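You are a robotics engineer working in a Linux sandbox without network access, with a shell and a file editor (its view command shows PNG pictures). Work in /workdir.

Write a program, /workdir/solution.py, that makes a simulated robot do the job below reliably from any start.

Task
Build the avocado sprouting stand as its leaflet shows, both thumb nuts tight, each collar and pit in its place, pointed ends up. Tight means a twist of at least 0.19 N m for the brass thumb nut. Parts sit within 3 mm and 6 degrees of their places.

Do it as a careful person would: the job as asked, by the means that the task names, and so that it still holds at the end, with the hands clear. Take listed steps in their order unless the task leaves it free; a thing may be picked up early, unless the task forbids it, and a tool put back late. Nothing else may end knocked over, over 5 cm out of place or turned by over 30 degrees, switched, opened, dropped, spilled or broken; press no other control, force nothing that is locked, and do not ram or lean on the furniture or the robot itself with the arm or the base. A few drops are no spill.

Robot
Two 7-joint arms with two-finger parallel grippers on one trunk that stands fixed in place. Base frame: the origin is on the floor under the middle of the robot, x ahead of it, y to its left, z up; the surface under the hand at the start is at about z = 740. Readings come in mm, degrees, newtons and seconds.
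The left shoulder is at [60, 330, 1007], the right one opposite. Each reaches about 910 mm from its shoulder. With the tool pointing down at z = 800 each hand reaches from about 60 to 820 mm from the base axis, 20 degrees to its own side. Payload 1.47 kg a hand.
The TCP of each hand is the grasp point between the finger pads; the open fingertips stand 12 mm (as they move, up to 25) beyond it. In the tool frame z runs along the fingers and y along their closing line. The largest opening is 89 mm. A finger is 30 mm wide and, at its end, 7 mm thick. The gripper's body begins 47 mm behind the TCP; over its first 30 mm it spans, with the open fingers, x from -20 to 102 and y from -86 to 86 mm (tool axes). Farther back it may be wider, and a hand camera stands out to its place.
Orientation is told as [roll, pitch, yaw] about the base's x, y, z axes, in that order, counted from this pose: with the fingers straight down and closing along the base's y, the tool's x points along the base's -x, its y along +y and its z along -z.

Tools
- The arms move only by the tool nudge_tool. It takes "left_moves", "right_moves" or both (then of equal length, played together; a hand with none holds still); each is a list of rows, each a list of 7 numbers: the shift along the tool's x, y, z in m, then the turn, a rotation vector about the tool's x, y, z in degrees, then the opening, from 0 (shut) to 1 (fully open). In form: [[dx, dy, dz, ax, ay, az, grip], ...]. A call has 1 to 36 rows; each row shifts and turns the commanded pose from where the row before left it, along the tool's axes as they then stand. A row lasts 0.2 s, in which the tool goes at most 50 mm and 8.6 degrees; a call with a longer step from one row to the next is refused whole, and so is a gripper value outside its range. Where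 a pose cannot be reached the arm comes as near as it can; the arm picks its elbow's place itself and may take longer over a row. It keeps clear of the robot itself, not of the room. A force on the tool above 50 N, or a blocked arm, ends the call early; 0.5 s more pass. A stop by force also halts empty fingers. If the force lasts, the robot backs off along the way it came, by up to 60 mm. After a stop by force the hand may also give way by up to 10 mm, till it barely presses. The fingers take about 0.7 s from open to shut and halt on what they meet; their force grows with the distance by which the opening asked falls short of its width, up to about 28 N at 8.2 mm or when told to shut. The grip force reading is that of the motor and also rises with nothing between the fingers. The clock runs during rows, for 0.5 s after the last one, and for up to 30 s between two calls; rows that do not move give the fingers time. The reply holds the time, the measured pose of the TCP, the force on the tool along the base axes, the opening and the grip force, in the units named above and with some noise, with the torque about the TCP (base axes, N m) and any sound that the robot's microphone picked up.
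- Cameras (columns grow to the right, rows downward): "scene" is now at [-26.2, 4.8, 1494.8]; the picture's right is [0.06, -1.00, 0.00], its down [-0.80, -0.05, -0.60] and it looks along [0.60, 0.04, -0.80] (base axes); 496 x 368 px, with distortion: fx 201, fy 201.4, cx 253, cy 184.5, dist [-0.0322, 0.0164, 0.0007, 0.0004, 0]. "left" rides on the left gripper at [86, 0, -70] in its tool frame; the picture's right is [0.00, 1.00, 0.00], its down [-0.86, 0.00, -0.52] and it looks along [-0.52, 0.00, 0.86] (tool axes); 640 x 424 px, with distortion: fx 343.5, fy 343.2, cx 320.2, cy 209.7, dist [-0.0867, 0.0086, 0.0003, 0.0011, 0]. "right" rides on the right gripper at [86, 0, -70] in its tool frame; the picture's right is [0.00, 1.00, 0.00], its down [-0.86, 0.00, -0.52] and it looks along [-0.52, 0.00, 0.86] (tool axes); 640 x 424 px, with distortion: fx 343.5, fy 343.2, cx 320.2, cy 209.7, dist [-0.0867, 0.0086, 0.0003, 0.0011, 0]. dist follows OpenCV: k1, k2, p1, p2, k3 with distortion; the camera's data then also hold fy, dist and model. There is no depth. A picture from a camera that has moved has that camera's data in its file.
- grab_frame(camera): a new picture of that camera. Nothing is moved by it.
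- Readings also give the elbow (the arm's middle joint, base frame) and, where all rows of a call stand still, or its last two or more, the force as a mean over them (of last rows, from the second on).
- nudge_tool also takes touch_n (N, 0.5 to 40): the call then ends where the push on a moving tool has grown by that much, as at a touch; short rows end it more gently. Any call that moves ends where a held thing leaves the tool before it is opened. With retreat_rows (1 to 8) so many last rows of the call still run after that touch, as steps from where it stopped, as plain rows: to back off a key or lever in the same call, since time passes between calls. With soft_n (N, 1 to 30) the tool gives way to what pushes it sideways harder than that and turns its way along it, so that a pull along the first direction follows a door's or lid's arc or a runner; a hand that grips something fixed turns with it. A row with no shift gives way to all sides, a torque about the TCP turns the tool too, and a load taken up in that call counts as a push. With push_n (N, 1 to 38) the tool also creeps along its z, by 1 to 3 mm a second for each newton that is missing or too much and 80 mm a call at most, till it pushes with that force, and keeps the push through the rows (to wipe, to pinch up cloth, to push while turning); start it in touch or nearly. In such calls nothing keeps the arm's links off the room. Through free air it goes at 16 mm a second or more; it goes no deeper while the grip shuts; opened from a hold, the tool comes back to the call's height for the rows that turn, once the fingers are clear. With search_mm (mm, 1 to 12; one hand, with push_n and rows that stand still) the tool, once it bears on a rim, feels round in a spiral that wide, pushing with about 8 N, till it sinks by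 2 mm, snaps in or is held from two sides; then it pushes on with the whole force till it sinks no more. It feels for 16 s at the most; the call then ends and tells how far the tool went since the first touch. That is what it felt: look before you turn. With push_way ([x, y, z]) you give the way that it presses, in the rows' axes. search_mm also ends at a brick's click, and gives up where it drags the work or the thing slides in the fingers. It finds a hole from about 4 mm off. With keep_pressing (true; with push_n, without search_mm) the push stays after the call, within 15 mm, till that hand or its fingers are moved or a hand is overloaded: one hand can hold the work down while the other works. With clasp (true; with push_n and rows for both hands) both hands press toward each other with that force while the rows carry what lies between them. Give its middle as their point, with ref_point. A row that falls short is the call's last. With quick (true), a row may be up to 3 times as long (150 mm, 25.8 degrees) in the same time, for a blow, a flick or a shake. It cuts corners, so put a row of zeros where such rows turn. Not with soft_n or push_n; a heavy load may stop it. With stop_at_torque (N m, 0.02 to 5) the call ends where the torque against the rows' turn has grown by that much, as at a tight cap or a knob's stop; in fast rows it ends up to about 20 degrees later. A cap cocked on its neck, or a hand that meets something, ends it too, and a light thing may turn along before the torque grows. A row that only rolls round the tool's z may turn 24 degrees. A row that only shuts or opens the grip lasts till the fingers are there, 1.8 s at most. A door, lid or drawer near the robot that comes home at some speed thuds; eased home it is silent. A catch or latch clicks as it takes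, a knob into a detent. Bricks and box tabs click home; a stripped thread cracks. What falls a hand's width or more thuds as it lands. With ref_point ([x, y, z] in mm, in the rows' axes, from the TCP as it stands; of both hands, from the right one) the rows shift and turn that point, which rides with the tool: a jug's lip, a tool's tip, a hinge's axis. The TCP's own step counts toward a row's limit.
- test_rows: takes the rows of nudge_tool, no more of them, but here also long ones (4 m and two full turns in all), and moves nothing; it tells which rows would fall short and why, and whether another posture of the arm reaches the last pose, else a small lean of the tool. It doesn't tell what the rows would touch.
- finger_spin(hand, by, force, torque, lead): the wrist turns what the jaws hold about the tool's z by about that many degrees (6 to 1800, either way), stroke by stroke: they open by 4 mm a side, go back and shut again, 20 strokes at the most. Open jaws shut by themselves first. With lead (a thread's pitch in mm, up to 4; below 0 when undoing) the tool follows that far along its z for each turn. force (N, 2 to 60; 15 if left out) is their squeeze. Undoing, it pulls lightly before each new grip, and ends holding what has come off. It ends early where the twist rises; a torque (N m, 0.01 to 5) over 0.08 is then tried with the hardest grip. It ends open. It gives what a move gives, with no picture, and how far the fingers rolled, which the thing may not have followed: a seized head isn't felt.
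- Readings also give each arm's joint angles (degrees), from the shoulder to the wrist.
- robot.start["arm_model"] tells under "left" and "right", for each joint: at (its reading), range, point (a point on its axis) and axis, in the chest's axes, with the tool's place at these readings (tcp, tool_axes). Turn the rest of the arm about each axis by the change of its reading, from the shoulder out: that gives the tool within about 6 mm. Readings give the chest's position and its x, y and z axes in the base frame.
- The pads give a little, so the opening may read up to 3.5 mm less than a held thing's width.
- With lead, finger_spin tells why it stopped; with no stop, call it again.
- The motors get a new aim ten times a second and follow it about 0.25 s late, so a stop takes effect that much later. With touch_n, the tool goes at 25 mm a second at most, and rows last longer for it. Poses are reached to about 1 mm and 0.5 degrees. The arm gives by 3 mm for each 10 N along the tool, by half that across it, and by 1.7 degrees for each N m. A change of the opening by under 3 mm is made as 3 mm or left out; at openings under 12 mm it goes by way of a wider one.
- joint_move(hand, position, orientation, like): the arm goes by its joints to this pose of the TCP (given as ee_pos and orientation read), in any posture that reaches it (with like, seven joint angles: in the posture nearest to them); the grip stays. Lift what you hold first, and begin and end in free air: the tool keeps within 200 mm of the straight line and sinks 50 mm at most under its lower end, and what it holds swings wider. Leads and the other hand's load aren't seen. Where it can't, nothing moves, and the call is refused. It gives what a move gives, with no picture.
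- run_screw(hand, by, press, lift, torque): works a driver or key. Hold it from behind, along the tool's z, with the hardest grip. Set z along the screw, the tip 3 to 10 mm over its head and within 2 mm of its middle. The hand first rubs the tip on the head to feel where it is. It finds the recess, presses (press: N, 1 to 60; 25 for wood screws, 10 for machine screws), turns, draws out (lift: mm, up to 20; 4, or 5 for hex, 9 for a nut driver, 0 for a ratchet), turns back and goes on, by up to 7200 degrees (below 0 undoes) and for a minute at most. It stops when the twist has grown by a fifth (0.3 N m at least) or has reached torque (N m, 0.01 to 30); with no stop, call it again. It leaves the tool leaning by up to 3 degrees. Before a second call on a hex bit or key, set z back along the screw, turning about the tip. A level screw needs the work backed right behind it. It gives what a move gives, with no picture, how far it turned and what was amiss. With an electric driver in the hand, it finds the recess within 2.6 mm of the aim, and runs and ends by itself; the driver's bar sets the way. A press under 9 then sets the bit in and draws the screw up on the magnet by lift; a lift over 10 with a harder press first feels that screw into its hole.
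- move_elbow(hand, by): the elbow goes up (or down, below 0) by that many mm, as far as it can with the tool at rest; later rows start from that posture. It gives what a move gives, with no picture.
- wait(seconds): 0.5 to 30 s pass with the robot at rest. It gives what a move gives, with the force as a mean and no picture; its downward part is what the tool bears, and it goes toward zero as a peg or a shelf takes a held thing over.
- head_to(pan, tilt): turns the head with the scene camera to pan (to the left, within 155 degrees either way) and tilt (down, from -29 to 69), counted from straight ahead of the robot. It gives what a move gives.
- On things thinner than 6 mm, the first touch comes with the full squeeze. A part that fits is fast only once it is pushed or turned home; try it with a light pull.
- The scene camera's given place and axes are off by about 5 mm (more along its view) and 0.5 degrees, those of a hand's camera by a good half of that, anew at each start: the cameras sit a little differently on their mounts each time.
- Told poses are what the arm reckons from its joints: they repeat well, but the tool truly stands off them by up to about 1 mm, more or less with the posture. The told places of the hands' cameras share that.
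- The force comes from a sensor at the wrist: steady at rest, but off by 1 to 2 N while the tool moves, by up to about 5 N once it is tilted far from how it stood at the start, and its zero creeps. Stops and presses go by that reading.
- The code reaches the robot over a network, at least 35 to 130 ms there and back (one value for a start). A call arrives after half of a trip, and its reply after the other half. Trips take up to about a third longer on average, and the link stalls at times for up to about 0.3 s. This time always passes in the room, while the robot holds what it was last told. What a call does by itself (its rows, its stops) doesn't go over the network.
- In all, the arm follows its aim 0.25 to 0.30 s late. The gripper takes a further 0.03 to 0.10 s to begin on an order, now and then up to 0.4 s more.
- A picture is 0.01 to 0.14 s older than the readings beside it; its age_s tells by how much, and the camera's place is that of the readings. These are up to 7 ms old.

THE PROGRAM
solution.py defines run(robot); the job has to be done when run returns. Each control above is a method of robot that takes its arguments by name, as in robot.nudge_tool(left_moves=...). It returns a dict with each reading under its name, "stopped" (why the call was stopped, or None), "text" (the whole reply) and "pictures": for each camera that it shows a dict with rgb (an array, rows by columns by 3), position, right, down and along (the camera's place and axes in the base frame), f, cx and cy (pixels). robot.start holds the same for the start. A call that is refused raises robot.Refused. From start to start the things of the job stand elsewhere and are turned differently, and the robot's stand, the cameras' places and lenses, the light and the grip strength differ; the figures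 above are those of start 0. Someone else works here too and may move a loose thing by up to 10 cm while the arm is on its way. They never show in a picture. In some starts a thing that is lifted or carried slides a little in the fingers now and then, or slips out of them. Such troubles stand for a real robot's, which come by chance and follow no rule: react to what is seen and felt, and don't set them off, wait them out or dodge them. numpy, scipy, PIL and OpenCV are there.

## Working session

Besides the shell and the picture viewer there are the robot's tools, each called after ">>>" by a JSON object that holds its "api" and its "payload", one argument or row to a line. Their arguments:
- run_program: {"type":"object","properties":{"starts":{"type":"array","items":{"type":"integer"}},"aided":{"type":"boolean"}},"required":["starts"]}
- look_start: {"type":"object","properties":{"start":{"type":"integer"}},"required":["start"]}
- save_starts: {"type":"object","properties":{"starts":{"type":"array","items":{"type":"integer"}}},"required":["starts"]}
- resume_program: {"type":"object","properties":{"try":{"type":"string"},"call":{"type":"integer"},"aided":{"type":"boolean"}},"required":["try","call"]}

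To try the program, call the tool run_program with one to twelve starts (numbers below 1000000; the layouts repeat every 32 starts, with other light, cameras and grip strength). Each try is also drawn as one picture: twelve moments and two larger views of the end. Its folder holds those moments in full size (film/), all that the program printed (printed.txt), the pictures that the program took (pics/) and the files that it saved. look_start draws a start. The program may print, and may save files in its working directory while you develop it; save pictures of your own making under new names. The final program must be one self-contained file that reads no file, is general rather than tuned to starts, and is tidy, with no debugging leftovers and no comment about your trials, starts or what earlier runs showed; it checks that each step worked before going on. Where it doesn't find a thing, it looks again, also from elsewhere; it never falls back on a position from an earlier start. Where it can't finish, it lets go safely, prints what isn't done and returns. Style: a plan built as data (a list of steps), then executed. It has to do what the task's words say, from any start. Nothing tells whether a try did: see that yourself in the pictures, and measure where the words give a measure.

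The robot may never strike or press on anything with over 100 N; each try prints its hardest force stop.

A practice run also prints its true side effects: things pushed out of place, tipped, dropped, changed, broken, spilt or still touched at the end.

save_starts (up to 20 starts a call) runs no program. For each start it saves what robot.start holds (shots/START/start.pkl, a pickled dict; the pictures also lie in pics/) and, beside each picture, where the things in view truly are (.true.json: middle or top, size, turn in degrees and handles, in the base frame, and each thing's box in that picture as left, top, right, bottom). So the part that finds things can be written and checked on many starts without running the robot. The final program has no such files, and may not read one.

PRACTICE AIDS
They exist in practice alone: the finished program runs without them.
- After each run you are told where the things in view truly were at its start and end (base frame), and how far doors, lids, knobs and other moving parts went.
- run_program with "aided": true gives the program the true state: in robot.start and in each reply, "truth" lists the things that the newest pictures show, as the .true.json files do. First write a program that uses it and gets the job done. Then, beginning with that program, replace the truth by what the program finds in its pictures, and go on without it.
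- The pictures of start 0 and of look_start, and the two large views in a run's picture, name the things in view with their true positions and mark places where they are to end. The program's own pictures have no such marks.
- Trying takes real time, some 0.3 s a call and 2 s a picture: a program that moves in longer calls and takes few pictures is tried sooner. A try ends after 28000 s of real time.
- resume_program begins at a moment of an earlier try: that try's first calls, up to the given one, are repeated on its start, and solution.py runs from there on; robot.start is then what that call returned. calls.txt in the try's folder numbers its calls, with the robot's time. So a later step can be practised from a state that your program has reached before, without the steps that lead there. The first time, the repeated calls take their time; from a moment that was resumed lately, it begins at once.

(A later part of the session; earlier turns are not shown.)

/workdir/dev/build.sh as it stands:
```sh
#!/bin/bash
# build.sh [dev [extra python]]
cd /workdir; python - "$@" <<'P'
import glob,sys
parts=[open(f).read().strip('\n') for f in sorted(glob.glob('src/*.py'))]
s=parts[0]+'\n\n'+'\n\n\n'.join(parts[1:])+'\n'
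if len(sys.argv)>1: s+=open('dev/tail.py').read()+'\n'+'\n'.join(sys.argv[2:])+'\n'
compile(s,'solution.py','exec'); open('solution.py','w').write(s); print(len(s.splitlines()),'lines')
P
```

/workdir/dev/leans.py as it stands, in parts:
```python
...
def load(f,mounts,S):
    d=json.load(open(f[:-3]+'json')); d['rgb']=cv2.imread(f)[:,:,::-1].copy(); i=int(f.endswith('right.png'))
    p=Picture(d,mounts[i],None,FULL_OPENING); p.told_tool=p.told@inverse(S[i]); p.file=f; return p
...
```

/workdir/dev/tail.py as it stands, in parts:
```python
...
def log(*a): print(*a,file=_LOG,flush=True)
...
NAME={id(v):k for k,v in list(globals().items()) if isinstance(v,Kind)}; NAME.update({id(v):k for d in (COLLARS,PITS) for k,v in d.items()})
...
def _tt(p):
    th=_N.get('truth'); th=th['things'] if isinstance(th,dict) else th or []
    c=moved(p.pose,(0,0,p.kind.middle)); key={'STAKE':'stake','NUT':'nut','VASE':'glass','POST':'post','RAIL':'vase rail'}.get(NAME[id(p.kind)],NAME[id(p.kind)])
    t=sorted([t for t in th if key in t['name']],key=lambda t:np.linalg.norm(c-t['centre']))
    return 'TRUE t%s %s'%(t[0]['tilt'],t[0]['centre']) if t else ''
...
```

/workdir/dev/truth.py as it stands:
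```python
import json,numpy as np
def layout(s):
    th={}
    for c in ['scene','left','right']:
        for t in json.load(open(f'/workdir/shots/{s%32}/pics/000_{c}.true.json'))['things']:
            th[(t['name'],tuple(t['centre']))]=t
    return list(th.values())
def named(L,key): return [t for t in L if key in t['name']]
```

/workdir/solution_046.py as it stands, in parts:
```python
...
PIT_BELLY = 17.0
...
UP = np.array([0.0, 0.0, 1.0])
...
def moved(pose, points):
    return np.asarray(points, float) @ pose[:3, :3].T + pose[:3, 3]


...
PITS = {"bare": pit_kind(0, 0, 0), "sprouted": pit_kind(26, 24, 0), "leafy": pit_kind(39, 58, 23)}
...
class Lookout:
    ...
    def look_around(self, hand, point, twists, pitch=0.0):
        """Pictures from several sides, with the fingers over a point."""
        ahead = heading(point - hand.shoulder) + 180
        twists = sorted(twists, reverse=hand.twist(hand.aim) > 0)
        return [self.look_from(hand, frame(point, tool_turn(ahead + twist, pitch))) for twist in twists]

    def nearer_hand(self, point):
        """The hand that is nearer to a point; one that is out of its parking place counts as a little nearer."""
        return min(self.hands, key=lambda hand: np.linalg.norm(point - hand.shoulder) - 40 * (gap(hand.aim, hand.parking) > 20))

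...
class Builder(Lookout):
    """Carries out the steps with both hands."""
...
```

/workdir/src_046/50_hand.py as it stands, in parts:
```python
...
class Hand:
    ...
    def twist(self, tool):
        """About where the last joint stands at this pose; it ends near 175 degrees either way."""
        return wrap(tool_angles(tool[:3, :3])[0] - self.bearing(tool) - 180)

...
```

View /workdir/pics/m.png

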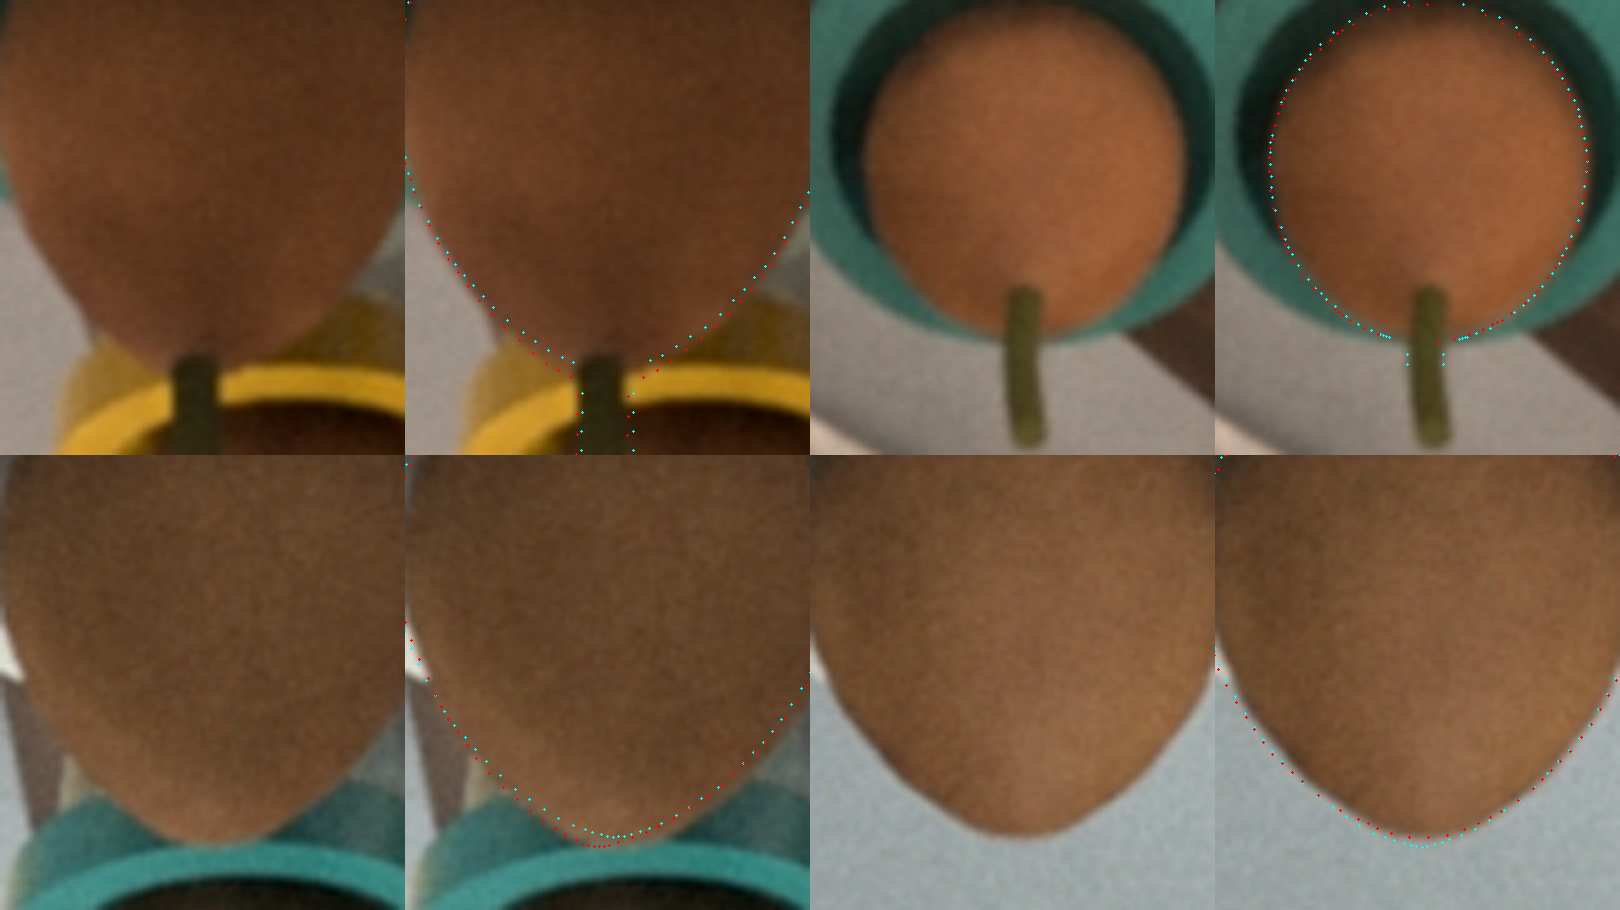

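```bash
cd /workdir; python - <<'P'
import json
d=json.load(open('/workdir/shots/527/pics/000_scene.true.json'))
print(type(d), list(d)[:5] if isinstance(d,dict) else '')
for k,v in d.items():
    if isinstance(v,list):
        for t in v:
            if 'pit' in str(t): print(t)
    else: print(k,v)
P
ls dev | tr '\n' ' '
```

```text
<class 'dict'> ['time_s', 'things']
time_s 0.0
{'name': 'white pit collar', 'centre': [631.0, -355.0, 749.0], 'size': [56.0, 56.0, 18.0], 'yaw': 129.0, 'tilt': 0, 'foot_top_z': [740.0, 758.0], 'box': [338, 171, 353, 183]}
{'name': 'bare avocado pit', 'centre': [741.0, -285.0, 809.0], 'size': [35.0, 35.0, 43.0], 'yaw': -90.0, 'tilt': 0, 'foot_top_z': [787.0, 830.0], 'box': [323, 143, 331, 152]}
{'name': 'teal pit collar', 'centre': [644.0, -258.0, 749.0], 'size': [56.0, 56.0, 18.0], 'yaw': -84.0, 'tilt': 0, 'foot_top_z': [740.0, 758.0], 'box': [314, 168, 328, 180]}
{'name': 'sprouted avocado pit', 'centre': [741.0, -345.0, 807.0], 'size': [35.0, 35.0, 91.0], 'yaw': -90.0, 'tilt': 0, 'foot_top_z': [761.0, 852.0], 'box': [337, 144, 345, 153]}
{'name': 'yellow pit collar', 'centre': [547.0, -236.0, 749.0], 'size': [56.0, 56.0, 18.0], 'yaw': -81.0, 'tilt': 0, 'foot_top_z': [740.0, 758.0], 'box': [312, 186, 327, 199]}
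{'name': 'leafy avocado pit', 'centre': [796.0, -282.0, 758.0], 'size': [40.0, 35.0, 158.0], 'yaw': 175.0, 'tilt': 89, 'foot_top_z': [738.0, 777.0]}
basic.py build.sh cal.pkl cam.py collect.py crop.py ed.py ends.py ends.txt env.py graze1.txt graze2.txt held.py holds.py layouts.pkl lean1.py leans.py lg.sh mix1.txt mk_scenes.py mont.py moves.py offsets.py pairs.py r313.py resume.py show.py side.py sum.py t_base.py t_cal.py t_cal2.py t_cal3.py t_cal4.py t_cast.py t_colour.py t_corner.py t_dist.py t_egg.py t_examine.py t_find.py t_fing.py t_fing2.py t_fit.py t_flip.py t_fuzz.py t_geo.py t_graze.py t_h2.py t_held.py t_hold.py t_hole.py t_hook.py t_lay.py t_leaf.py t_lying.py t_map.py t_meas.py t_miss.py t_mix.py t_mixmap.py t_now.py t_nut.py t_pin.py t_pine.py t_plan.py t_rail.py t_rake.py t_side.py t_sit.py t_stake.py t_stem.py t_step.py t_stock.py t_survey.py t_table.py t_tilt.py t_tip.py t_tip2.py t_tmp.py t_tone.py t_v.py t_why.py tail.py tilts.sh truth.py vases.py x_drop.py x_end.py x_insert.py x_leafy.py x_pits.py x_rake.py 
```

```bash
cd /workdir && cat dev/tail.py; echo ------; cat dev/t_tilt.py; echo ------; cat dev/env.py; echo -----; tail -22 runs/048_start520/calls.txt
```

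```text
# ======== development only
import pickle, time, traceback
_LOG=open('log.txt','w')
def log(*a): print(*a,file=_LOG,flush=True)
np.set_printoptions(precision=1,suppress=True,linewidth=200)
NAME={id(v):k for k,v in list(globals().items()) if isinstance(v,Kind)}; NAME.update({id(v):k for d in (COLLARS,PITS) for k,v in d.items()})
_N={'call':0,'pic':0,'B':None}
def six(T): return np.r_[T[:3,3],rotation_vector(T[:3,:3])]
_call=Link.call
def call(self,control,**a):
    r=_call(self,control,**a); _N['call']+=1
    h=a.get('hand') or ('left' if 'left_moves' in a else 'right')
    o={k:(np.round(v,2).tolist() if k=='push_way' else v) for k,v in a.items() if 'moves' not in k and k not in('hand','like','position','orientation')}
    hand=[x for x in _N['B'].hands if x.name==h][0]
    log(f"  #{_N['call']} t{r['time_s']:.0f} {h[0]} {control[:6]} n{len(a.get(h+'_moves',[]))} {o or ''} p{hand.pose[:3,3]} a{tool_angles(hand.pose[:3,:3])} F{np.array(r[h+'_ft_force'])} w{r[h+'_gripper_width']}",('STOP '+str(r['stopped']).replace('the force on the tool changed by as much as was asked','touch').split('; the commanded')[0].replace('stopped in ','').replace(' (left hand)','').replace(' (right hand)','')) if r['stopped'] else '', 'q%s'%np.array(r[h+'_joint angles']).round().astype(int) if len(a.get(h+'_moves',[]))>7 else '')
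    if control=='finger_spin' and not _N.get('fs'): _N['fs']=1; log(r['text'].replace('\n',' | '), [k for k in r if not k.startswith(('left','right'))])
    extra=[l for l in r['text'].split('\n') if not l.startswith(('left_','right_','time_s','chest','head'))and l.strip()]
    if extra and ('push_n' in a or control=='finger_spin' or any('sound' in l or 'hear' in l for l in extra)): log('      ',' | '.join(extra)[:500], 'M',r[h+'_moment'])
    return r
Link.call=call
_picture=Hand.picture
def picture(self):
    p=_picture(self); _N['call']+=1; _N['pic']+=1; p.n=_N['pic']
    pickle.dump(dict(rgb=p.rgb,told=p.told,told_tool=p.told_tool,focal=p.focal,centre=p.centre,distortion=p.distortion,mount=p.mount.copy(),opening=p.opening,hand=self.name,
        truth=_N.get('truth'),call=_N['call'],held=(NAME[id(self.part.kind)],self.hold) if self.part else None,things=[(NAME[id(t.kind)],t.pose,t.goal) for t in _N['B'].scene.things]),open('p%03d.pkl'%p.n,'wb'))
    return p
Hand.picture=picture
_grab=None
def _wrap(cls,name,before=None,after=None):
    f=getattr(cls,name)
    def g(self,*a,**k):
        if before: before(self,*a,**k)
        r=f(self,*a,**k)
        if after: after(self,r,*a,**k)
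        return r
    setattr(cls,name,g)
def _spy(s,r,*a):
    _N['B']=s; g=r.grab_frame
    def grab(**k):
        x=g(**k); _N['truth']=x.get('truth'); return x
    try: r.grab_frame=grab
    except Exception as e: log('nospy',e)
_wrap(Builder,'__init__',before=_spy)
_KIND={NAME[id(v)]:v for v in [*[v for v in list(globals().values()) if isinstance(v,Kind)],*COLLARS.values(),*PITS.values()]}
def _dump(b,st,tag='s'):
    i=list(PARTS.values()).index(st); _N['step']=i; log('STEP',i,list(PARTS)[i],'t%.1f'%b.link.reply['time_s'],'cpu %.0f'%time.process_time())
    th=[(NAME[id(t.kind)],{k:v for k,v in vars(t).items() if k not in('kind','bounded','boxes')}) for t in b.scene.things]
    pickle.dump(dict(t=b.link.reply['time_s'],things=th,table=b.scene.table,clutter=b.scene.clutter,slid={NAME[id(k)]:v for k,v in b.scene.slid.items()},hands=[dict(mount=h.mount,seats=h.seats,aim=h.aim,asked=h.asked) for h in b.hands]),open(tag+'%02d.pkl'%i,'wb'))
def _load(b,blob):
    import base64
    d=pickle.loads(base64.b64decode(blob)); b.scene.table=d['table']; b.scene.clutter=d.get('clutter',b.scene.clutter); _N['on']=True; b.scene.slid.update({_KIND[k]:v for k,v in d.get('slid',{}).items()})
    for n,v in d['things']:
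        t=b.scene.add(_KIND[n],v['pose']); vars(t).update(v)
        if t.goal is not None: t.goal=[p.goal for p in PARTS.values() if p.kind is t.kind and np.allclose(p.goal,t.goal)][0]
        if n=='BASE': b.scene.base=t
    for h,v in zip(b.hands,d['hands']): vars(h).update(v); h.aim=v.get('aim',h.pose)
_wrap(Builder,'build_in',before=_dump)
_wrap(Scene,'take_stock',before=lambda s,*a,**k:_N.update(on=False),after=lambda s,r,*a,**k:(_N.update(on=True),log('STOCK',[(NAME[id(t.kind)],*t.pose[:3,3].round().astype(int).tolist()) for t in s.things if t.goal is None],[h.mount for h in _N['B'].hands])))
_wrap(Builder,'lower',before=lambda s,h,t,*d,**k:(_N.update(pk=0),log('    home',(t@inverse(h.hold))[:3,3])),after=lambda s,r,h,t,*d,**k:log('LOWER',NAME[id(h.part.kind)],r,'pecks',_N['pk'],(h.pose@h.hold-t)[:3,3],'tilt %.1f'%angle_between((h.pose@h.hold)[:3,2],t[:3,2])))
_np=next_peck
def next_peck(m): _N['pk']+=1; return _np(m)
def _tt(p):
    th=_N.get('truth'); th=th['things'] if isinstance(th,dict) else th or []
    c=moved(p.pose,(0,0,p.kind.middle)); key={'STAKE':'stake','NUT':'nut','VASE':'glass','POST':'post','RAIL':'vase rail'}.get(NAME[id(p.kind)],NAME[id(p.kind)])
    t=sorted([t for t in th if key in t['name']],key=lambda t:np.linalg.norm(c-t['centre']))
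    return 'TRUE t%s %s'%(t[0]['tilt'],t[0]['centre']) if t else ''
_wrap(Builder,'poise',after=lambda s,r,h,t:log('POISE',r,(h.pose@h.hold@frame((0,0,17))-t@frame((0,0,17)))[:3,3].round(2).tolist(),'lean',np.degrees((h.pose@h.hold)[:2,2]),'seat',t[:3,3],'nominal',(t-s.scene.base.pose@list(PARTS.values())[_N['step']].goal)[:2,3]))
_wrap(Builder,'sits_right',after=lambda s,r,p,P,l:log('SITS',NAME[id(p.kind)],bool(r),len(P),(p.pose-s.scene.base.pose@p.goal)[:3,3],'tilt %.1f'%tilt(p.pose),np.degrees(p.pose[:2,2]),_tt(p)))
_wrap(Builder,'examine',after=lambda s,r,p:log('EXAMINED',NAME[id(p.kind)],r,'OVERTURNED'*p.overturned,p.pose[:3,3],p.pose[:3,2],_tt(p)))
def _lf(tag):
    def f(v,r,kind,pose,*a,**k):
        if _N.get('on') and len(v.pictures)<=3:
            c=(0,0,kind.low); log(f"    {tag} {NAME[id(kind)]} p{[p.n for p in v.pictures]} ag{r[1]:.2f} at{r[0][:3,3]} d{moved(r[0],c)-moved(pose,c)} r{rotation_vector(r[0][:3,:3]@pose[:3,:3].T)}")
    return f
_wrap(Views,'study',after=_lf('study')); _wrap(Views,'measure',after=lambda v,r,k,*a:_lf('meas')(v,r,k,*a) if k in(BASE,STAND) else None)
_wrap(Builder,"measure_hold",after=lambda s,r,h,p,*a:log(f"    hold p{p.n} {a} ag{r[1]:.2f}",as_six(inverse(h.pad())@r[0]@inverse(h.hold)@h.pad())))
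_st=Builder.sight_tip
def _sight(s,h,p,*a):
    a0=(p.tool@h.hold)[:3,3]; _st(s,h,p,*a); log(f'    tip p{p.n}',(p.tool@h.hold)[:3,3]-a0,'from hole',((p.tool@h.hold)[:3,3]-moved(s.scene.base.pose,(*STAKE_SPOT,RAIL_TOP))))
Builder.sight_tip=_sight
_lm=(lambda s,m,*a:log('  NO MOVE') if not m else log(f"  MOVE {NAME[id(m.part.kind)]} {m.part.pose[:3,3]} {m.hand.name} final={m.final} to {m.goal[:3,3]} cost {m.cost:.0f}",*[f'{tool_angles(x.tool[:3,:3]).round()} c{x.cost:.0f}' for x in (m.pick,m.place)]))
_wrap(Planner,'next_move',after=_lm); _wrap(Planner,'room_making',after=_lm)
_wrap(Planner,'pressing',after=_lm); _wrap(Builder,'put_back',before=lambda b:log('PUT BACK',b.scene.slid[RACK],b.scene.slid[HOLDER]))
_wrap(Builder,'make_room',before=lambda b:_dump(b,b.scene.places[0],'r'))
import sys
_wrap(Builder,'recover',before=lambda b:log(traceback.format_exc()) if sys.exc_info()[0] not in (None,Trouble) else None)
_init=Trouble.__init__
def _ti(self,*a): log('TROUBLE',*a); _init(self,*a)
Trouble.__init__=_ti
PLAN[:]=[(n,(lambda b,*x,f=a.__name__:getattr(b,f)(*x)),x) for n,a,x in PLAN]
_run=run
def run(robot):
    try: _run(robot); log('END t%.0f cpu %.0f pics %d'%(_N['B'].link.reply['time_s'],time.process_time(),_N['pic']))
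    except Exception:
        log(traceback.format_exc()); print(traceback.format_exc()[-90:])
    try:
        r=robot.grab_frame(camera='scene'); th=r.get('truth')
        if th:
            th=th['things'] if isinstance(th,dict) else th
            pickle.dump(th,open('truth_end.pkl','wb'))
    except Exception as e: log('notruth',e)
------
exec(open('/workdir/dev/env.py').read())
for run in sys.argv[2:]:
  for key in sys.argv[1].split(','):
    out=[];last=None
    for n in pics(run):
        p=lp(run,n); t=[x for x in p.truth or [] if key in x['name'] and 'rack' not in x['name']]
        held=p.held and p.held[0].lower()==key
        if t and (held or (t[0]['tilt'],t[0]['centre'])!=last):
            last=(t[0]['tilt'],t[0]['centre'])
            out.append(f"{n}{'H' if held else ''}:t{t[0]['tilt']}"+(f"(me{tilt(p.tool@p.held[1]):.0f},w{p.opening:.1f},a{tool_angles(p.tool[:3,:3])[1]:.0f})" if held else f"z{t[0]['centre'][2]:.0f}"))
    print(run,key,' '.join(out))
------
import sys,glob,pickle,os,time,json
sys.path.insert(0,'/workdir/dev')
for _f in sorted(glob.glob('/workdir/src/*.py')): exec(compile(open(_f).read(),_f,'exec'))
from truth import layout,named
np.set_printoptions(precision=2,suppress=True,linewidth=200)
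def load(f,mount=None):
    data,_,r=pickle.load(open(f,'rb'))
    h=min(('left','right'),key=lambda h:np.linalg.norm(np.array(r[h+'_ee_pos'])-data['position']))
    tool=frame(r[h+'_ee_pos'],Rotation.from_euler('xyz',r[h+'_orientation'],degrees=True).as_matrix()@TOOL_DOWN)
    p=Picture(data,np.zeros(9) if mount is None else mount,tool,r[h+'_gripper_width']); p.hand=h; p.name=f; return p
def draw(p,pose,edges,matches=None,scale=2,im=None):
    if im is None: im=cv2.resize(p.rgb[:,:,::-1].copy(),None,fx=scale,fy=scale,interpolation=cv2.INTER_CUBIC)
    f=lambda u:(int((u[0]+.5)*scale),int((u[1]+.5)*scale))
    for e in edges:
        for u in p.pixels(moved(pose,e.points)): cv2.circle(im,f(np.clip(u,-5000,5000)),1,(0,255,0),-1)
    if matches is not None:
        for u in matches.targets: cv2.circle(im,f(u),1,(0,0,255),-1)
    return im
def tile(ims,cols,out='/workdir/pics/m.png'):
    H=max(i.shape[0] for i in ims);W=max(i.shape[1] for i in ims)
    ims=[np.pad(i,((0,H-i.shape[0]),(0,W-i.shape[1]),(0,0))) for i in ims]
    while len(ims)%cols: ims.append(np.zeros_like(ims[0]))
    cv2.imwrite(out,np.vstack([np.hstack(ims[i:i+cols]) for i in range(0,len(ims),cols)]))
def dd(s): return f'/workdir/runs/007_start33' if s==33 else f'/workdir/runs/008_start{s}'
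SURV=(33,34,35,39,41,42,48,50,55)
def survey(s,cal=False,names=('near','far','midfar','midnear')):
    C=pickle.load(open('/workdir/dev/cal.pkl','rb')); out=[]
    for h in ('left','right'):
        m=np.r_[C[(s,h)][0],0,0,0] if cal else np.zeros(9)
        out+=[load(f'{dd(s)}/{h}_{n}.pkl',m) for n in names if os.path.exists(f'{dd(s)}/{h}_{n}.pkl')]
    return out
KIND={k:v for k,v in list(globals().items()) if isinstance(v,Kind)}; KIND.update(COLLARS); KIND.update(PITS)
def lp(run,n):
    d=pickle.load(open(glob.glob(f'/workdir/runs/{run}*/p{n:03d}.pkl')[0],'rb')); T=d['told']
    p=Picture(dict(rgb=d['rgb'],right=T[:3,0],down=T[:3,1],along=T[:3,2],position=T[:3,3],f=d['focal'][0],fy=d['focal'][1],cx=d['centre'][0],cy=d['centre'][1],dist=d['distortion']),d['mount'],d['told_tool'],d['opening'])
    p.truth=d.get('truth'); p.truth=p.truth['things'] if isinstance(p.truth,dict) else p.truth; p.call=d.get('call'); p.held=d['held']; p.things=d['things']; p.n=n; p.hand=d['hand']; return p
def six(T): return np.r_[T[:3,3],rotation_vector(T[:3,:3])]

def scene_of(p):
    S=Scene()
    for n,T,g in p.things:
        t=S.add(KIND[n],T); t.goal=g; t.name=n
        if n=='BASE': S.base=t
    return S
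def pics(run): return sorted(int(f[-7:-4]) for f in glob.glob(glob.glob(f'/workdir/runs/{run}*')[0]+'/p[0-9]*.pkl'))
-----
433 1117.6 s nudge_tool
434 1121.6 s nudge_tool
435 1127.2 s nudge_tool
436 1127.3 s grab_frame
437 1134.9 s nudge_tool
438 1135.0 s grab_frame
439 1139.8 s nudge_tool
440 1144.9 s joint_move
441 1149.6 s nudge_tool
442 1149.7 s grab_frame
443 1157.3 s nudge_tool
444 1157.4 s grab_frame
445 1163.2 s nudge_tool
446 1164.9 s joint_move
447 1167.4 s nudge_tool
448 1173.2 s nudge_tool
449 1173.3 s grab_frame
450 1180.6 s nudge_tool
451 1180.7 s grab_frame
452 1185.1 s nudge_tool
453 1192.8 s joint_move
454 1194.4 s nudge_tool
```

```bash
cd /workdir && grep -H -E "^SITS (bare|sprouted|leafy).*TRUE" runs/0*/log.txt | sed -E 's/runs\/([0-9]+)_start([0-9]+)\/log.txt:SITS ([a-z]+) ([A-Za-z]+) ([0-9]) .*tilt ([0-9.]+) (\[[^]]*\]) TRUE (t[0-9]+).*/\1_\2 \3 \6 \8/' | tr '\n' ';' | cut -c1-3000; echo; python - <<'P'
import re,glob,numpy as np
D={}
for f in sorted(glob.glob('/workdir/runs/0[2-4]*/log.txt')):
    last={}
    for l in open(f):
        m=re.match(r'SITS (bare|sprouted|leafy) (\w+) 2 .*tilt ([\d.]+) \[([^\]]*)\]',l)
        if m:
            v=np.array(m[4].split(),float)
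            if m[1] in last: D.setdefault(m[1],[]).append(v-last[m[1]])
            last.pop(m[1],None)
            if m[2]=='True': last[m[1]]=v
            D.setdefault('all'+m[1],[]).append(v)
for k,v in D.items():
    v=np.array(v); print(k,len(v),'median',np.median(v,0).round(1),'q70 abs',np.quantile(abs(v),.7,0).round(1),'q95',np.quantile(abs(v),.95,0).round(1))
P
cat > solution.py <<'P'
def run(robot):
    for c in ("scene",):
        r = robot.grab_frame(camera=c)
        th = r["truth"]; th = th["things"] if isinstance(th, dict) else th
        print([(t["name"][:8], t["tilt"]) for t in th])
P
```

```text
017_100 bare 1.3 t1;017_100 bare 2.4 t3;017_100 bare 0.1 t0;017_100 bare 1.5 t2;017_100 sprouted 0.5 t1;017_100 sprouted 3.5 t3;017_100 sprouted 0.8 t2;017_100 sprouted 1.2 t2;017_100 leafy 7.1 t7;017_96 bare 1.9 t1;017_96 bare 1.5 t3;017_96 bare 2.5 t3;017_96 bare 5.8 t6;017_96 bare 2.8 t3;018_101 bare 3.8 t4;018_101 sprouted 4.9 t6;018_101 sprouted 1.8 t2;018_101 leafy 3.0 t2;018_101 leafy 11.4 t11;018_101 leafy 17.8 t18;018_101 leafy 4.8 t4;018_101 leafy 4.6 t4;018_101 leafy 2.9 t3;018_101 leafy 2.3 t1;018_101 bare 3.8 t4;018_101 sprouted 2.3 t2;018_101 leafy 14.1 t18;018_101 leafy 22.7 t20;018_101 leafy 8.0 t6;018_101 leafy 0.9 t2;018_104 bare 13.6 t13;018_104 bare 1.5 t2;018_104 sprouted 12.3 t14;018_104 sprouted 5.5 t6;018_104 sprouted 3.5 t3;018_104 leafy 5.0 t5;018_104 leafy 4.2 t5;018_104 leafy 5.0 t6;018_104 leafy 2.2 t3;018_104 leafy 18.3 t19;018_104 leafy 9.8 t10;018_104 leafy 8.7 t9;018_104 leafy 0.6 t1;018_104 bare 1.4 t2;018_104 sprouted 3.3 t3;018_104 leafy 0.8 t1;018_107 bare 8.2 t9;018_107 bare 0.4 t1;018_107 sprouted 19.5 t20;018_107 sprouted 7.3 t6;018_107 sprouted 3.9 t4;018_107 leafy 1.2 t1;018_107 leafy 0.8 t1;018_107 leafy 2.6 t3;018_107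 bare 1.5 t1;018_107 sprouted 4.3 t4;018_107 leafy 2.6 t3;018_97 bare 2.4 t2;018_97 sprouted 2.2 t2;018_97 leafy 1.6 t2;018_97 leafy 5.9 t5;018_97 leafy 3.0 t2;018_97 leafy 1.1 t2;018_97 bare 2.2 t2;018_97 sprouted 2.6 t2;018_97 leafy 3.1 t3;018_98 bare 1.2 t2;018_98 sprouted 0.7 t2;018_98 leafy 6.1 t7;018_98 leafy 0.9 t1;018_98 leafy 5.8 t5;018_98 leafy 3.2 t4;018_98 leafy 0.5 t1;019_131 bare 4.6 t5;019_131 bare 2.1 t2;019_131 bare 7.3 t8;019_131 bare 1.9 t2;019_131 bare 6.7 t7;019_131 bare 1.5 t1;019_131 sprouted 6.8 t8;019_131 sprouted 2.4 t3;019_131 sprouted 1.9 t3;019_131 sprouted 0.5 t1;019_131 leafy 3.1 t3;019_131 leafy 1.2 t1;019_131 leafy 1.8 t2;019_131 bare 2.1 t1;019_131 sprouted 0.4 t1;019_131 leafy 1.9 t2;019_135 bare 3.5 t4;019_135 bare 26.1 t73;019_140 bare 2.8 t4;019_140 bare 1.9 t2;019_140 bare 0.7 t2;019_140 sprouted 0.8 t2;019_140 sprouted 0.2 t1;019_140 sprouted 3.1 t4;019_140 leafy 2.2 t2;019_140 leafy 2.9 t4;019_140 leafy 2.4 t2;019_140 bare 1.1 t2;019_140 sprouted 3.0 t4;019_140 leafy 2.6 t2;019_155 bare 3.2 t3;019_155 bare 6.9 t7;019_155 bare 12.3 t13;019_155 bare 1.8 t2;019_155 bare 8.9 t9;019_155 bare 1.9 t4;019_155 sprouted 0.8 t1;019_155 sprouted 2.5 t3;019_155 sprouted 0.7 t2;019_155 leafy 0.9 t1;019_155 leafy 4.9 t5;019_155 leafy 9.3 t10;019_155 leafy 2.2 t3;019_155 leafy 1.8 t3;019_155 bare 2.9 t4;019_155 sprouted 0.4 t2;019_155 leafy 1.8 t3;019_158 bare 3.9 t5;019_158 bare 0.6 t2;019_158 bare 1.2 t0;019_158 sprouted 4.0 t5;019_158 sprouted 2.5 t1;019_158 sprouted 4.2 t3;019_158 leafy 1.2 t1;019_158 leafy 0.4 t1;019_158 leafy 0.7 t0;024_182 bare 2.8 t4;024_182 bare 3.4 t4;024_184 bare 1.8 t1;024_184 sprouted 7.9 t7;024_184 sprouted 0.4 t1;024_184 bare 0.9 t1;024_184 sprouted 0.7 t1;024_185 bare 2.2 t1;024_185 sprouted 0.6 t1;024_185 leafy 0.1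 t1;024_185 bare 3

allbare 164 median [-1.  -0.8] q70 abs [2.1 2.4] q95 [5.  6.6]
allsprouted 171 median [ 0.1 -0.2] q70 abs [2.1 2. ] q95 [7.3 7.3]
allleafy 153 median [0.4 0. ] q70 abs [2.5 1.8] q95 [5.5 4.7]
bare 69 median [-0.3  0.2] q70 abs [0.8 1.3] q95 [2.4 4.9]
sprouted 66 median [ 0.  -0.3] q70 abs [0.3 0.6] q95 [0.8 3.6]
leafy 65 median [ 0.  -0.1] q70 abs [0.3 0.5] q95 [1.6 1. ]
```

>>> {"api": "resume_program", "payload": {
  "try": "048_start520",
  "call": 454,
  "aided": true
}}

```text
start 520: the program ran to its end; ended at 1195 s after 1 calls; force stops 0; side effects: none; picture: runs/052_start520/film.png
truly, at the start (base frame, mm): sprouting stand base middle [654.0, -18.0, 751.0], turned -95.0 degrees; stand post middle [548.0, 254.0, 791.0], turned -87.0 degrees; stand post middle [551.0, 198.0, 791.0], turned -87.0 degrees; vase rail middle [541.0, -74.0, 762.0], turned 92.0 degrees; glass vase middle [748.0, -90.0, 790.0], turned 89.0 degrees; white pit collar middle [544.0, -269.0, 749.0], turned 11.0 degrees; bare avocado pit middle [731.0, -342.0, 809.0], turned -93.0 degrees; glass vase middle [675.0, 184.0, 790.0], turned -85.0 degrees; teal pit collar middle [545.0, -381.0, 749.0], turned -29.0 degrees; sprouted avocado pit middle [728.0, -402.0, 807.0], turned -93.0 degrees; glass vase middle [415.0, 61.0, 790.0], turned -178.0 degrees; yellow pit collar middle [395.0, -80.0, 749.0], turned -97.0 degrees; leafy avocado pit middle [787.0, -478.0, 755.0], turned -33.0 degrees; bamboo stake middle [726.0, -437.0, 852.0], turned -93.0 degrees; brass thumb nut middle [689.0, 309.0, 748.0], turned -118.0 degrees; brass thumb nut middle [627.0, 262.0, 748.0], turned 179.0 degrees
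truly, at the end (base frame, mm): sprouting stand base middle [654.0, -18.0, 751.0], turned -94.0 degrees; stand post middle [644.0, -148.0, 793.0], turned -97.0 degrees; stand post middle [664.0, 111.0, 793.0], turned -97.0 degrees; vase rail middle [654.0, -18.0, 824.0], turned -94.0 degrees; glass vase middle [648.0, -96.0, 806.0], turned 135.0 degrees; white pit collar middle [660.0, 59.0, 857.0], turned 36.0 degrees; bare avocado pit middle [660.0, 59.0, 874.0], turned -114.0 degrees; glass vase middle [654.0, -19.0, 806.0], turned -124.0 degrees; teal pit collar middle [654.0, -18.0, 857.0], turned 12.0 degrees; sprouted avocado pit middle [654.0, -18.0, 871.0], turned -8.0 degrees; glass vase middle [660.0, 60.0, 806.0], turned 149.0 degrees; yellow pit collar middle [648.0, -95.0, 857.0], turned -85.0 degrees; leafy avocado pit middle [650.0, -93.0, 893.0], turned 71.0 degrees; bamboo stake middle [672.0, -59.0, 846.0], turned -146.0 degrees; brass thumb nut middle [664.0, 111.0, 837.0], turned -138.0 degrees; brass thumb nut middle [644.0, -148.0, 837.0], turned 99.0 degrees
[('sproutin', 0), ('stand po', 0), ('stand po', 0), ('vase rai', 0), ('glass va', 0), ('white pi', 0), ('bare avo', 3), ('glass va', 0), ('teal pit', 0), ('sprouted', 3), ('glass va', 0), ('yellow p', 0), ('leafy av', 2), ('bamboo s', 0), ('brass th', 0), ('brass th', 0)]
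```

```bash
cd /workdir && cp solution.py dev/probe.py && cp solution_046.py solution.py
```

```text
(no output)
```

```bash
cd /workdir; sed -n 1,100p src/50_hand.py; cat > dev/x_views.py <<'P'
def _aslant(self, pit):
    point = moved(pit.pose, (0, 0, PIT_BELLY)) + (135 if pit.kind is PITS["leafy"] else 50) * UP
    hand=self.nearer_hand(point); tw=sorted((-140,-110,-70,70,110,140),reverse=hand.twist(hand.aim)>0)
    P=dict(zip(tw,self.look_around(hand, point, tw, -20)))
    log('VIEWS',NAME[id(pit.kind)],hand.name,{k:p.n for k,p in P.items()},_tt(pit))
    return [P[k] for k in tw if abs(k)==110]
Builder.look_aslant=_aslant
P
dev/build.sh dev "$(cat dev/x_views.py)"
```

```text
# ---------------------------------------------------------------- one arm


class Hand:
    """An arm with its gripper and camera."""

    def __init__(self, link, name, side):
        self.link, self.name, self.side = link, name, side
        self.shoulder = np.array([60.0, 330.0 * side, 1007.0])
        self.mount = np.zeros(9)
        self.rest = frame((412, 330 * side, 1046), tool_turn(180, 31))
        self.parking = frame((340, 470 * side, 1070), tool_turn(180 + 20 * side, 15))
        self.meeting = frame((470, 0, 1060), tool_turn(90 * side, 90))
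        self.seats = []
        self.aim = self.pose
        self.asked = FULL_OPENING
        self.part = None
        self.hold = None
        self.first_sight = None
        self.origin = None
        self.strained = False
        self.way_out = None

    def reading(self, name):
        return self.link.reply[f"{self.name}_{name}"]

    @property
    def told(self):
        turn = Rotation.from_euler("xyz", self.reading("orientation"), degrees=True).as_matrix()
        return frame(self.reading("ee_pos"), turn @ TOOL_DOWN)

    @property
    def pose(self):
        return shifted(self.told, self.mount[6:])

    @property
    def opening(self):
        return float(self.reading("gripper_width"))

    @property
    def force(self):
        return np.array(self.reading("ft_force"), float)

    @property
    def joints(self):
        return np.array(self.reading("joint angles"), float)

    def pad(self):
        """The middle between the pads in the tool's frame, with y across them and z as far down as may be."""
        down = unit(-self.pose[2, :3] * (1, 0, 1))
        return frame((0, 0, finger_reach(self.opening) - 10), np.array([np.cross((0, 1, 0), down), (0, 1, 0), down]).T)

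    def cramped(self):
        """Whether the elbow has wandered so far that a joint may run out of travel."""
        sideways = abs(np.prod(np.sin(np.radians(self.joints[1:3]))))
        return self.strained or sideways > 0.45 or bool((np.abs(self.joints[[0, 2, 4]]) > (100, 100, 60)).any())

    def wrist(self, tool):
        flange = tool[:3, 3] - WRIST_BACK * tool[:3, 2]
        inward = unit((self.shoulder - flange) * (1, 1, 0))
        lean = tool[:3, 2] - UP
        return flange + WRIST_ASIDE * (inward - lean * (inward @ tool[:3, 2]) / max(1 - tool[2, 2], 0.1))

    def forearm(self, tool):
        """The wrist's pose, with x along the forearm as flat as that may lie."""
        wrist = self.wrist(tool)
        way = self.shoulder + 130 * UP - wrist
        return flat(*wrist, heading(way)) @ frame(turn=swing((1, 0, 0), (np.linalg.norm(way[:2]), 0, way[2])))

    def spare_reach(self, tool):
        return ARM_SPAN - float(np.linalg.norm(self.wrist(tool) - self.shoulder))

    def bearing(self, tool):
        return heading(tool[:3, 3] - WRIST_BACK * tool[:3, 2] - self.shoulder)

    def twist(self, tool):
        """About where the last joint stands at this pose; it ends near 175 degrees either way."""
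        return wrap(tool_angles(tool[:3, :3])[0] - self.bearing(tool) - 180)

    def within_reach(self, tool, spare=8.0):
        """The pose, drawn toward the shoulder as far as the arm's length demands."""
        for _ in range(4):
            lack = spare - self.spare_reach(tool)
            if lack <= 0.2:
                break
            tool = shifted(tool, 1.05 * lack * unit((self.shoulder - self.wrist(tool)) * (1, 1, 0)))
        return tool

    def clear_of_shoulder(self, tool):
        outward = (tool[:3, 3] - WRIST_BACK * tool[:3, 2] - self.shoulder) * (1, 1, 0)
        return shifted(tool, max(0.0, 240 - np.linalg.norm(outward)) * unit(outward))

    def leg(self, start, end, stride):
        """Like line, but drawn in wherever the wrist would swing out of the arm's reach."""
        spare = min(15.0, self.spare_reach(start), self.spare_reach(end))
        return [self.within_reach(pose, spare) for pose in self.line(start, end, stride)]

    def through(self, corners, stride=42.0):
        legs = [self.leg(a, b, stride) for a, b in zip(corners, corners[1:]) if np.abs(a - b).max() > 1e-3]
        return sum(legs, []) or corners[-1:]
2773 lines
```

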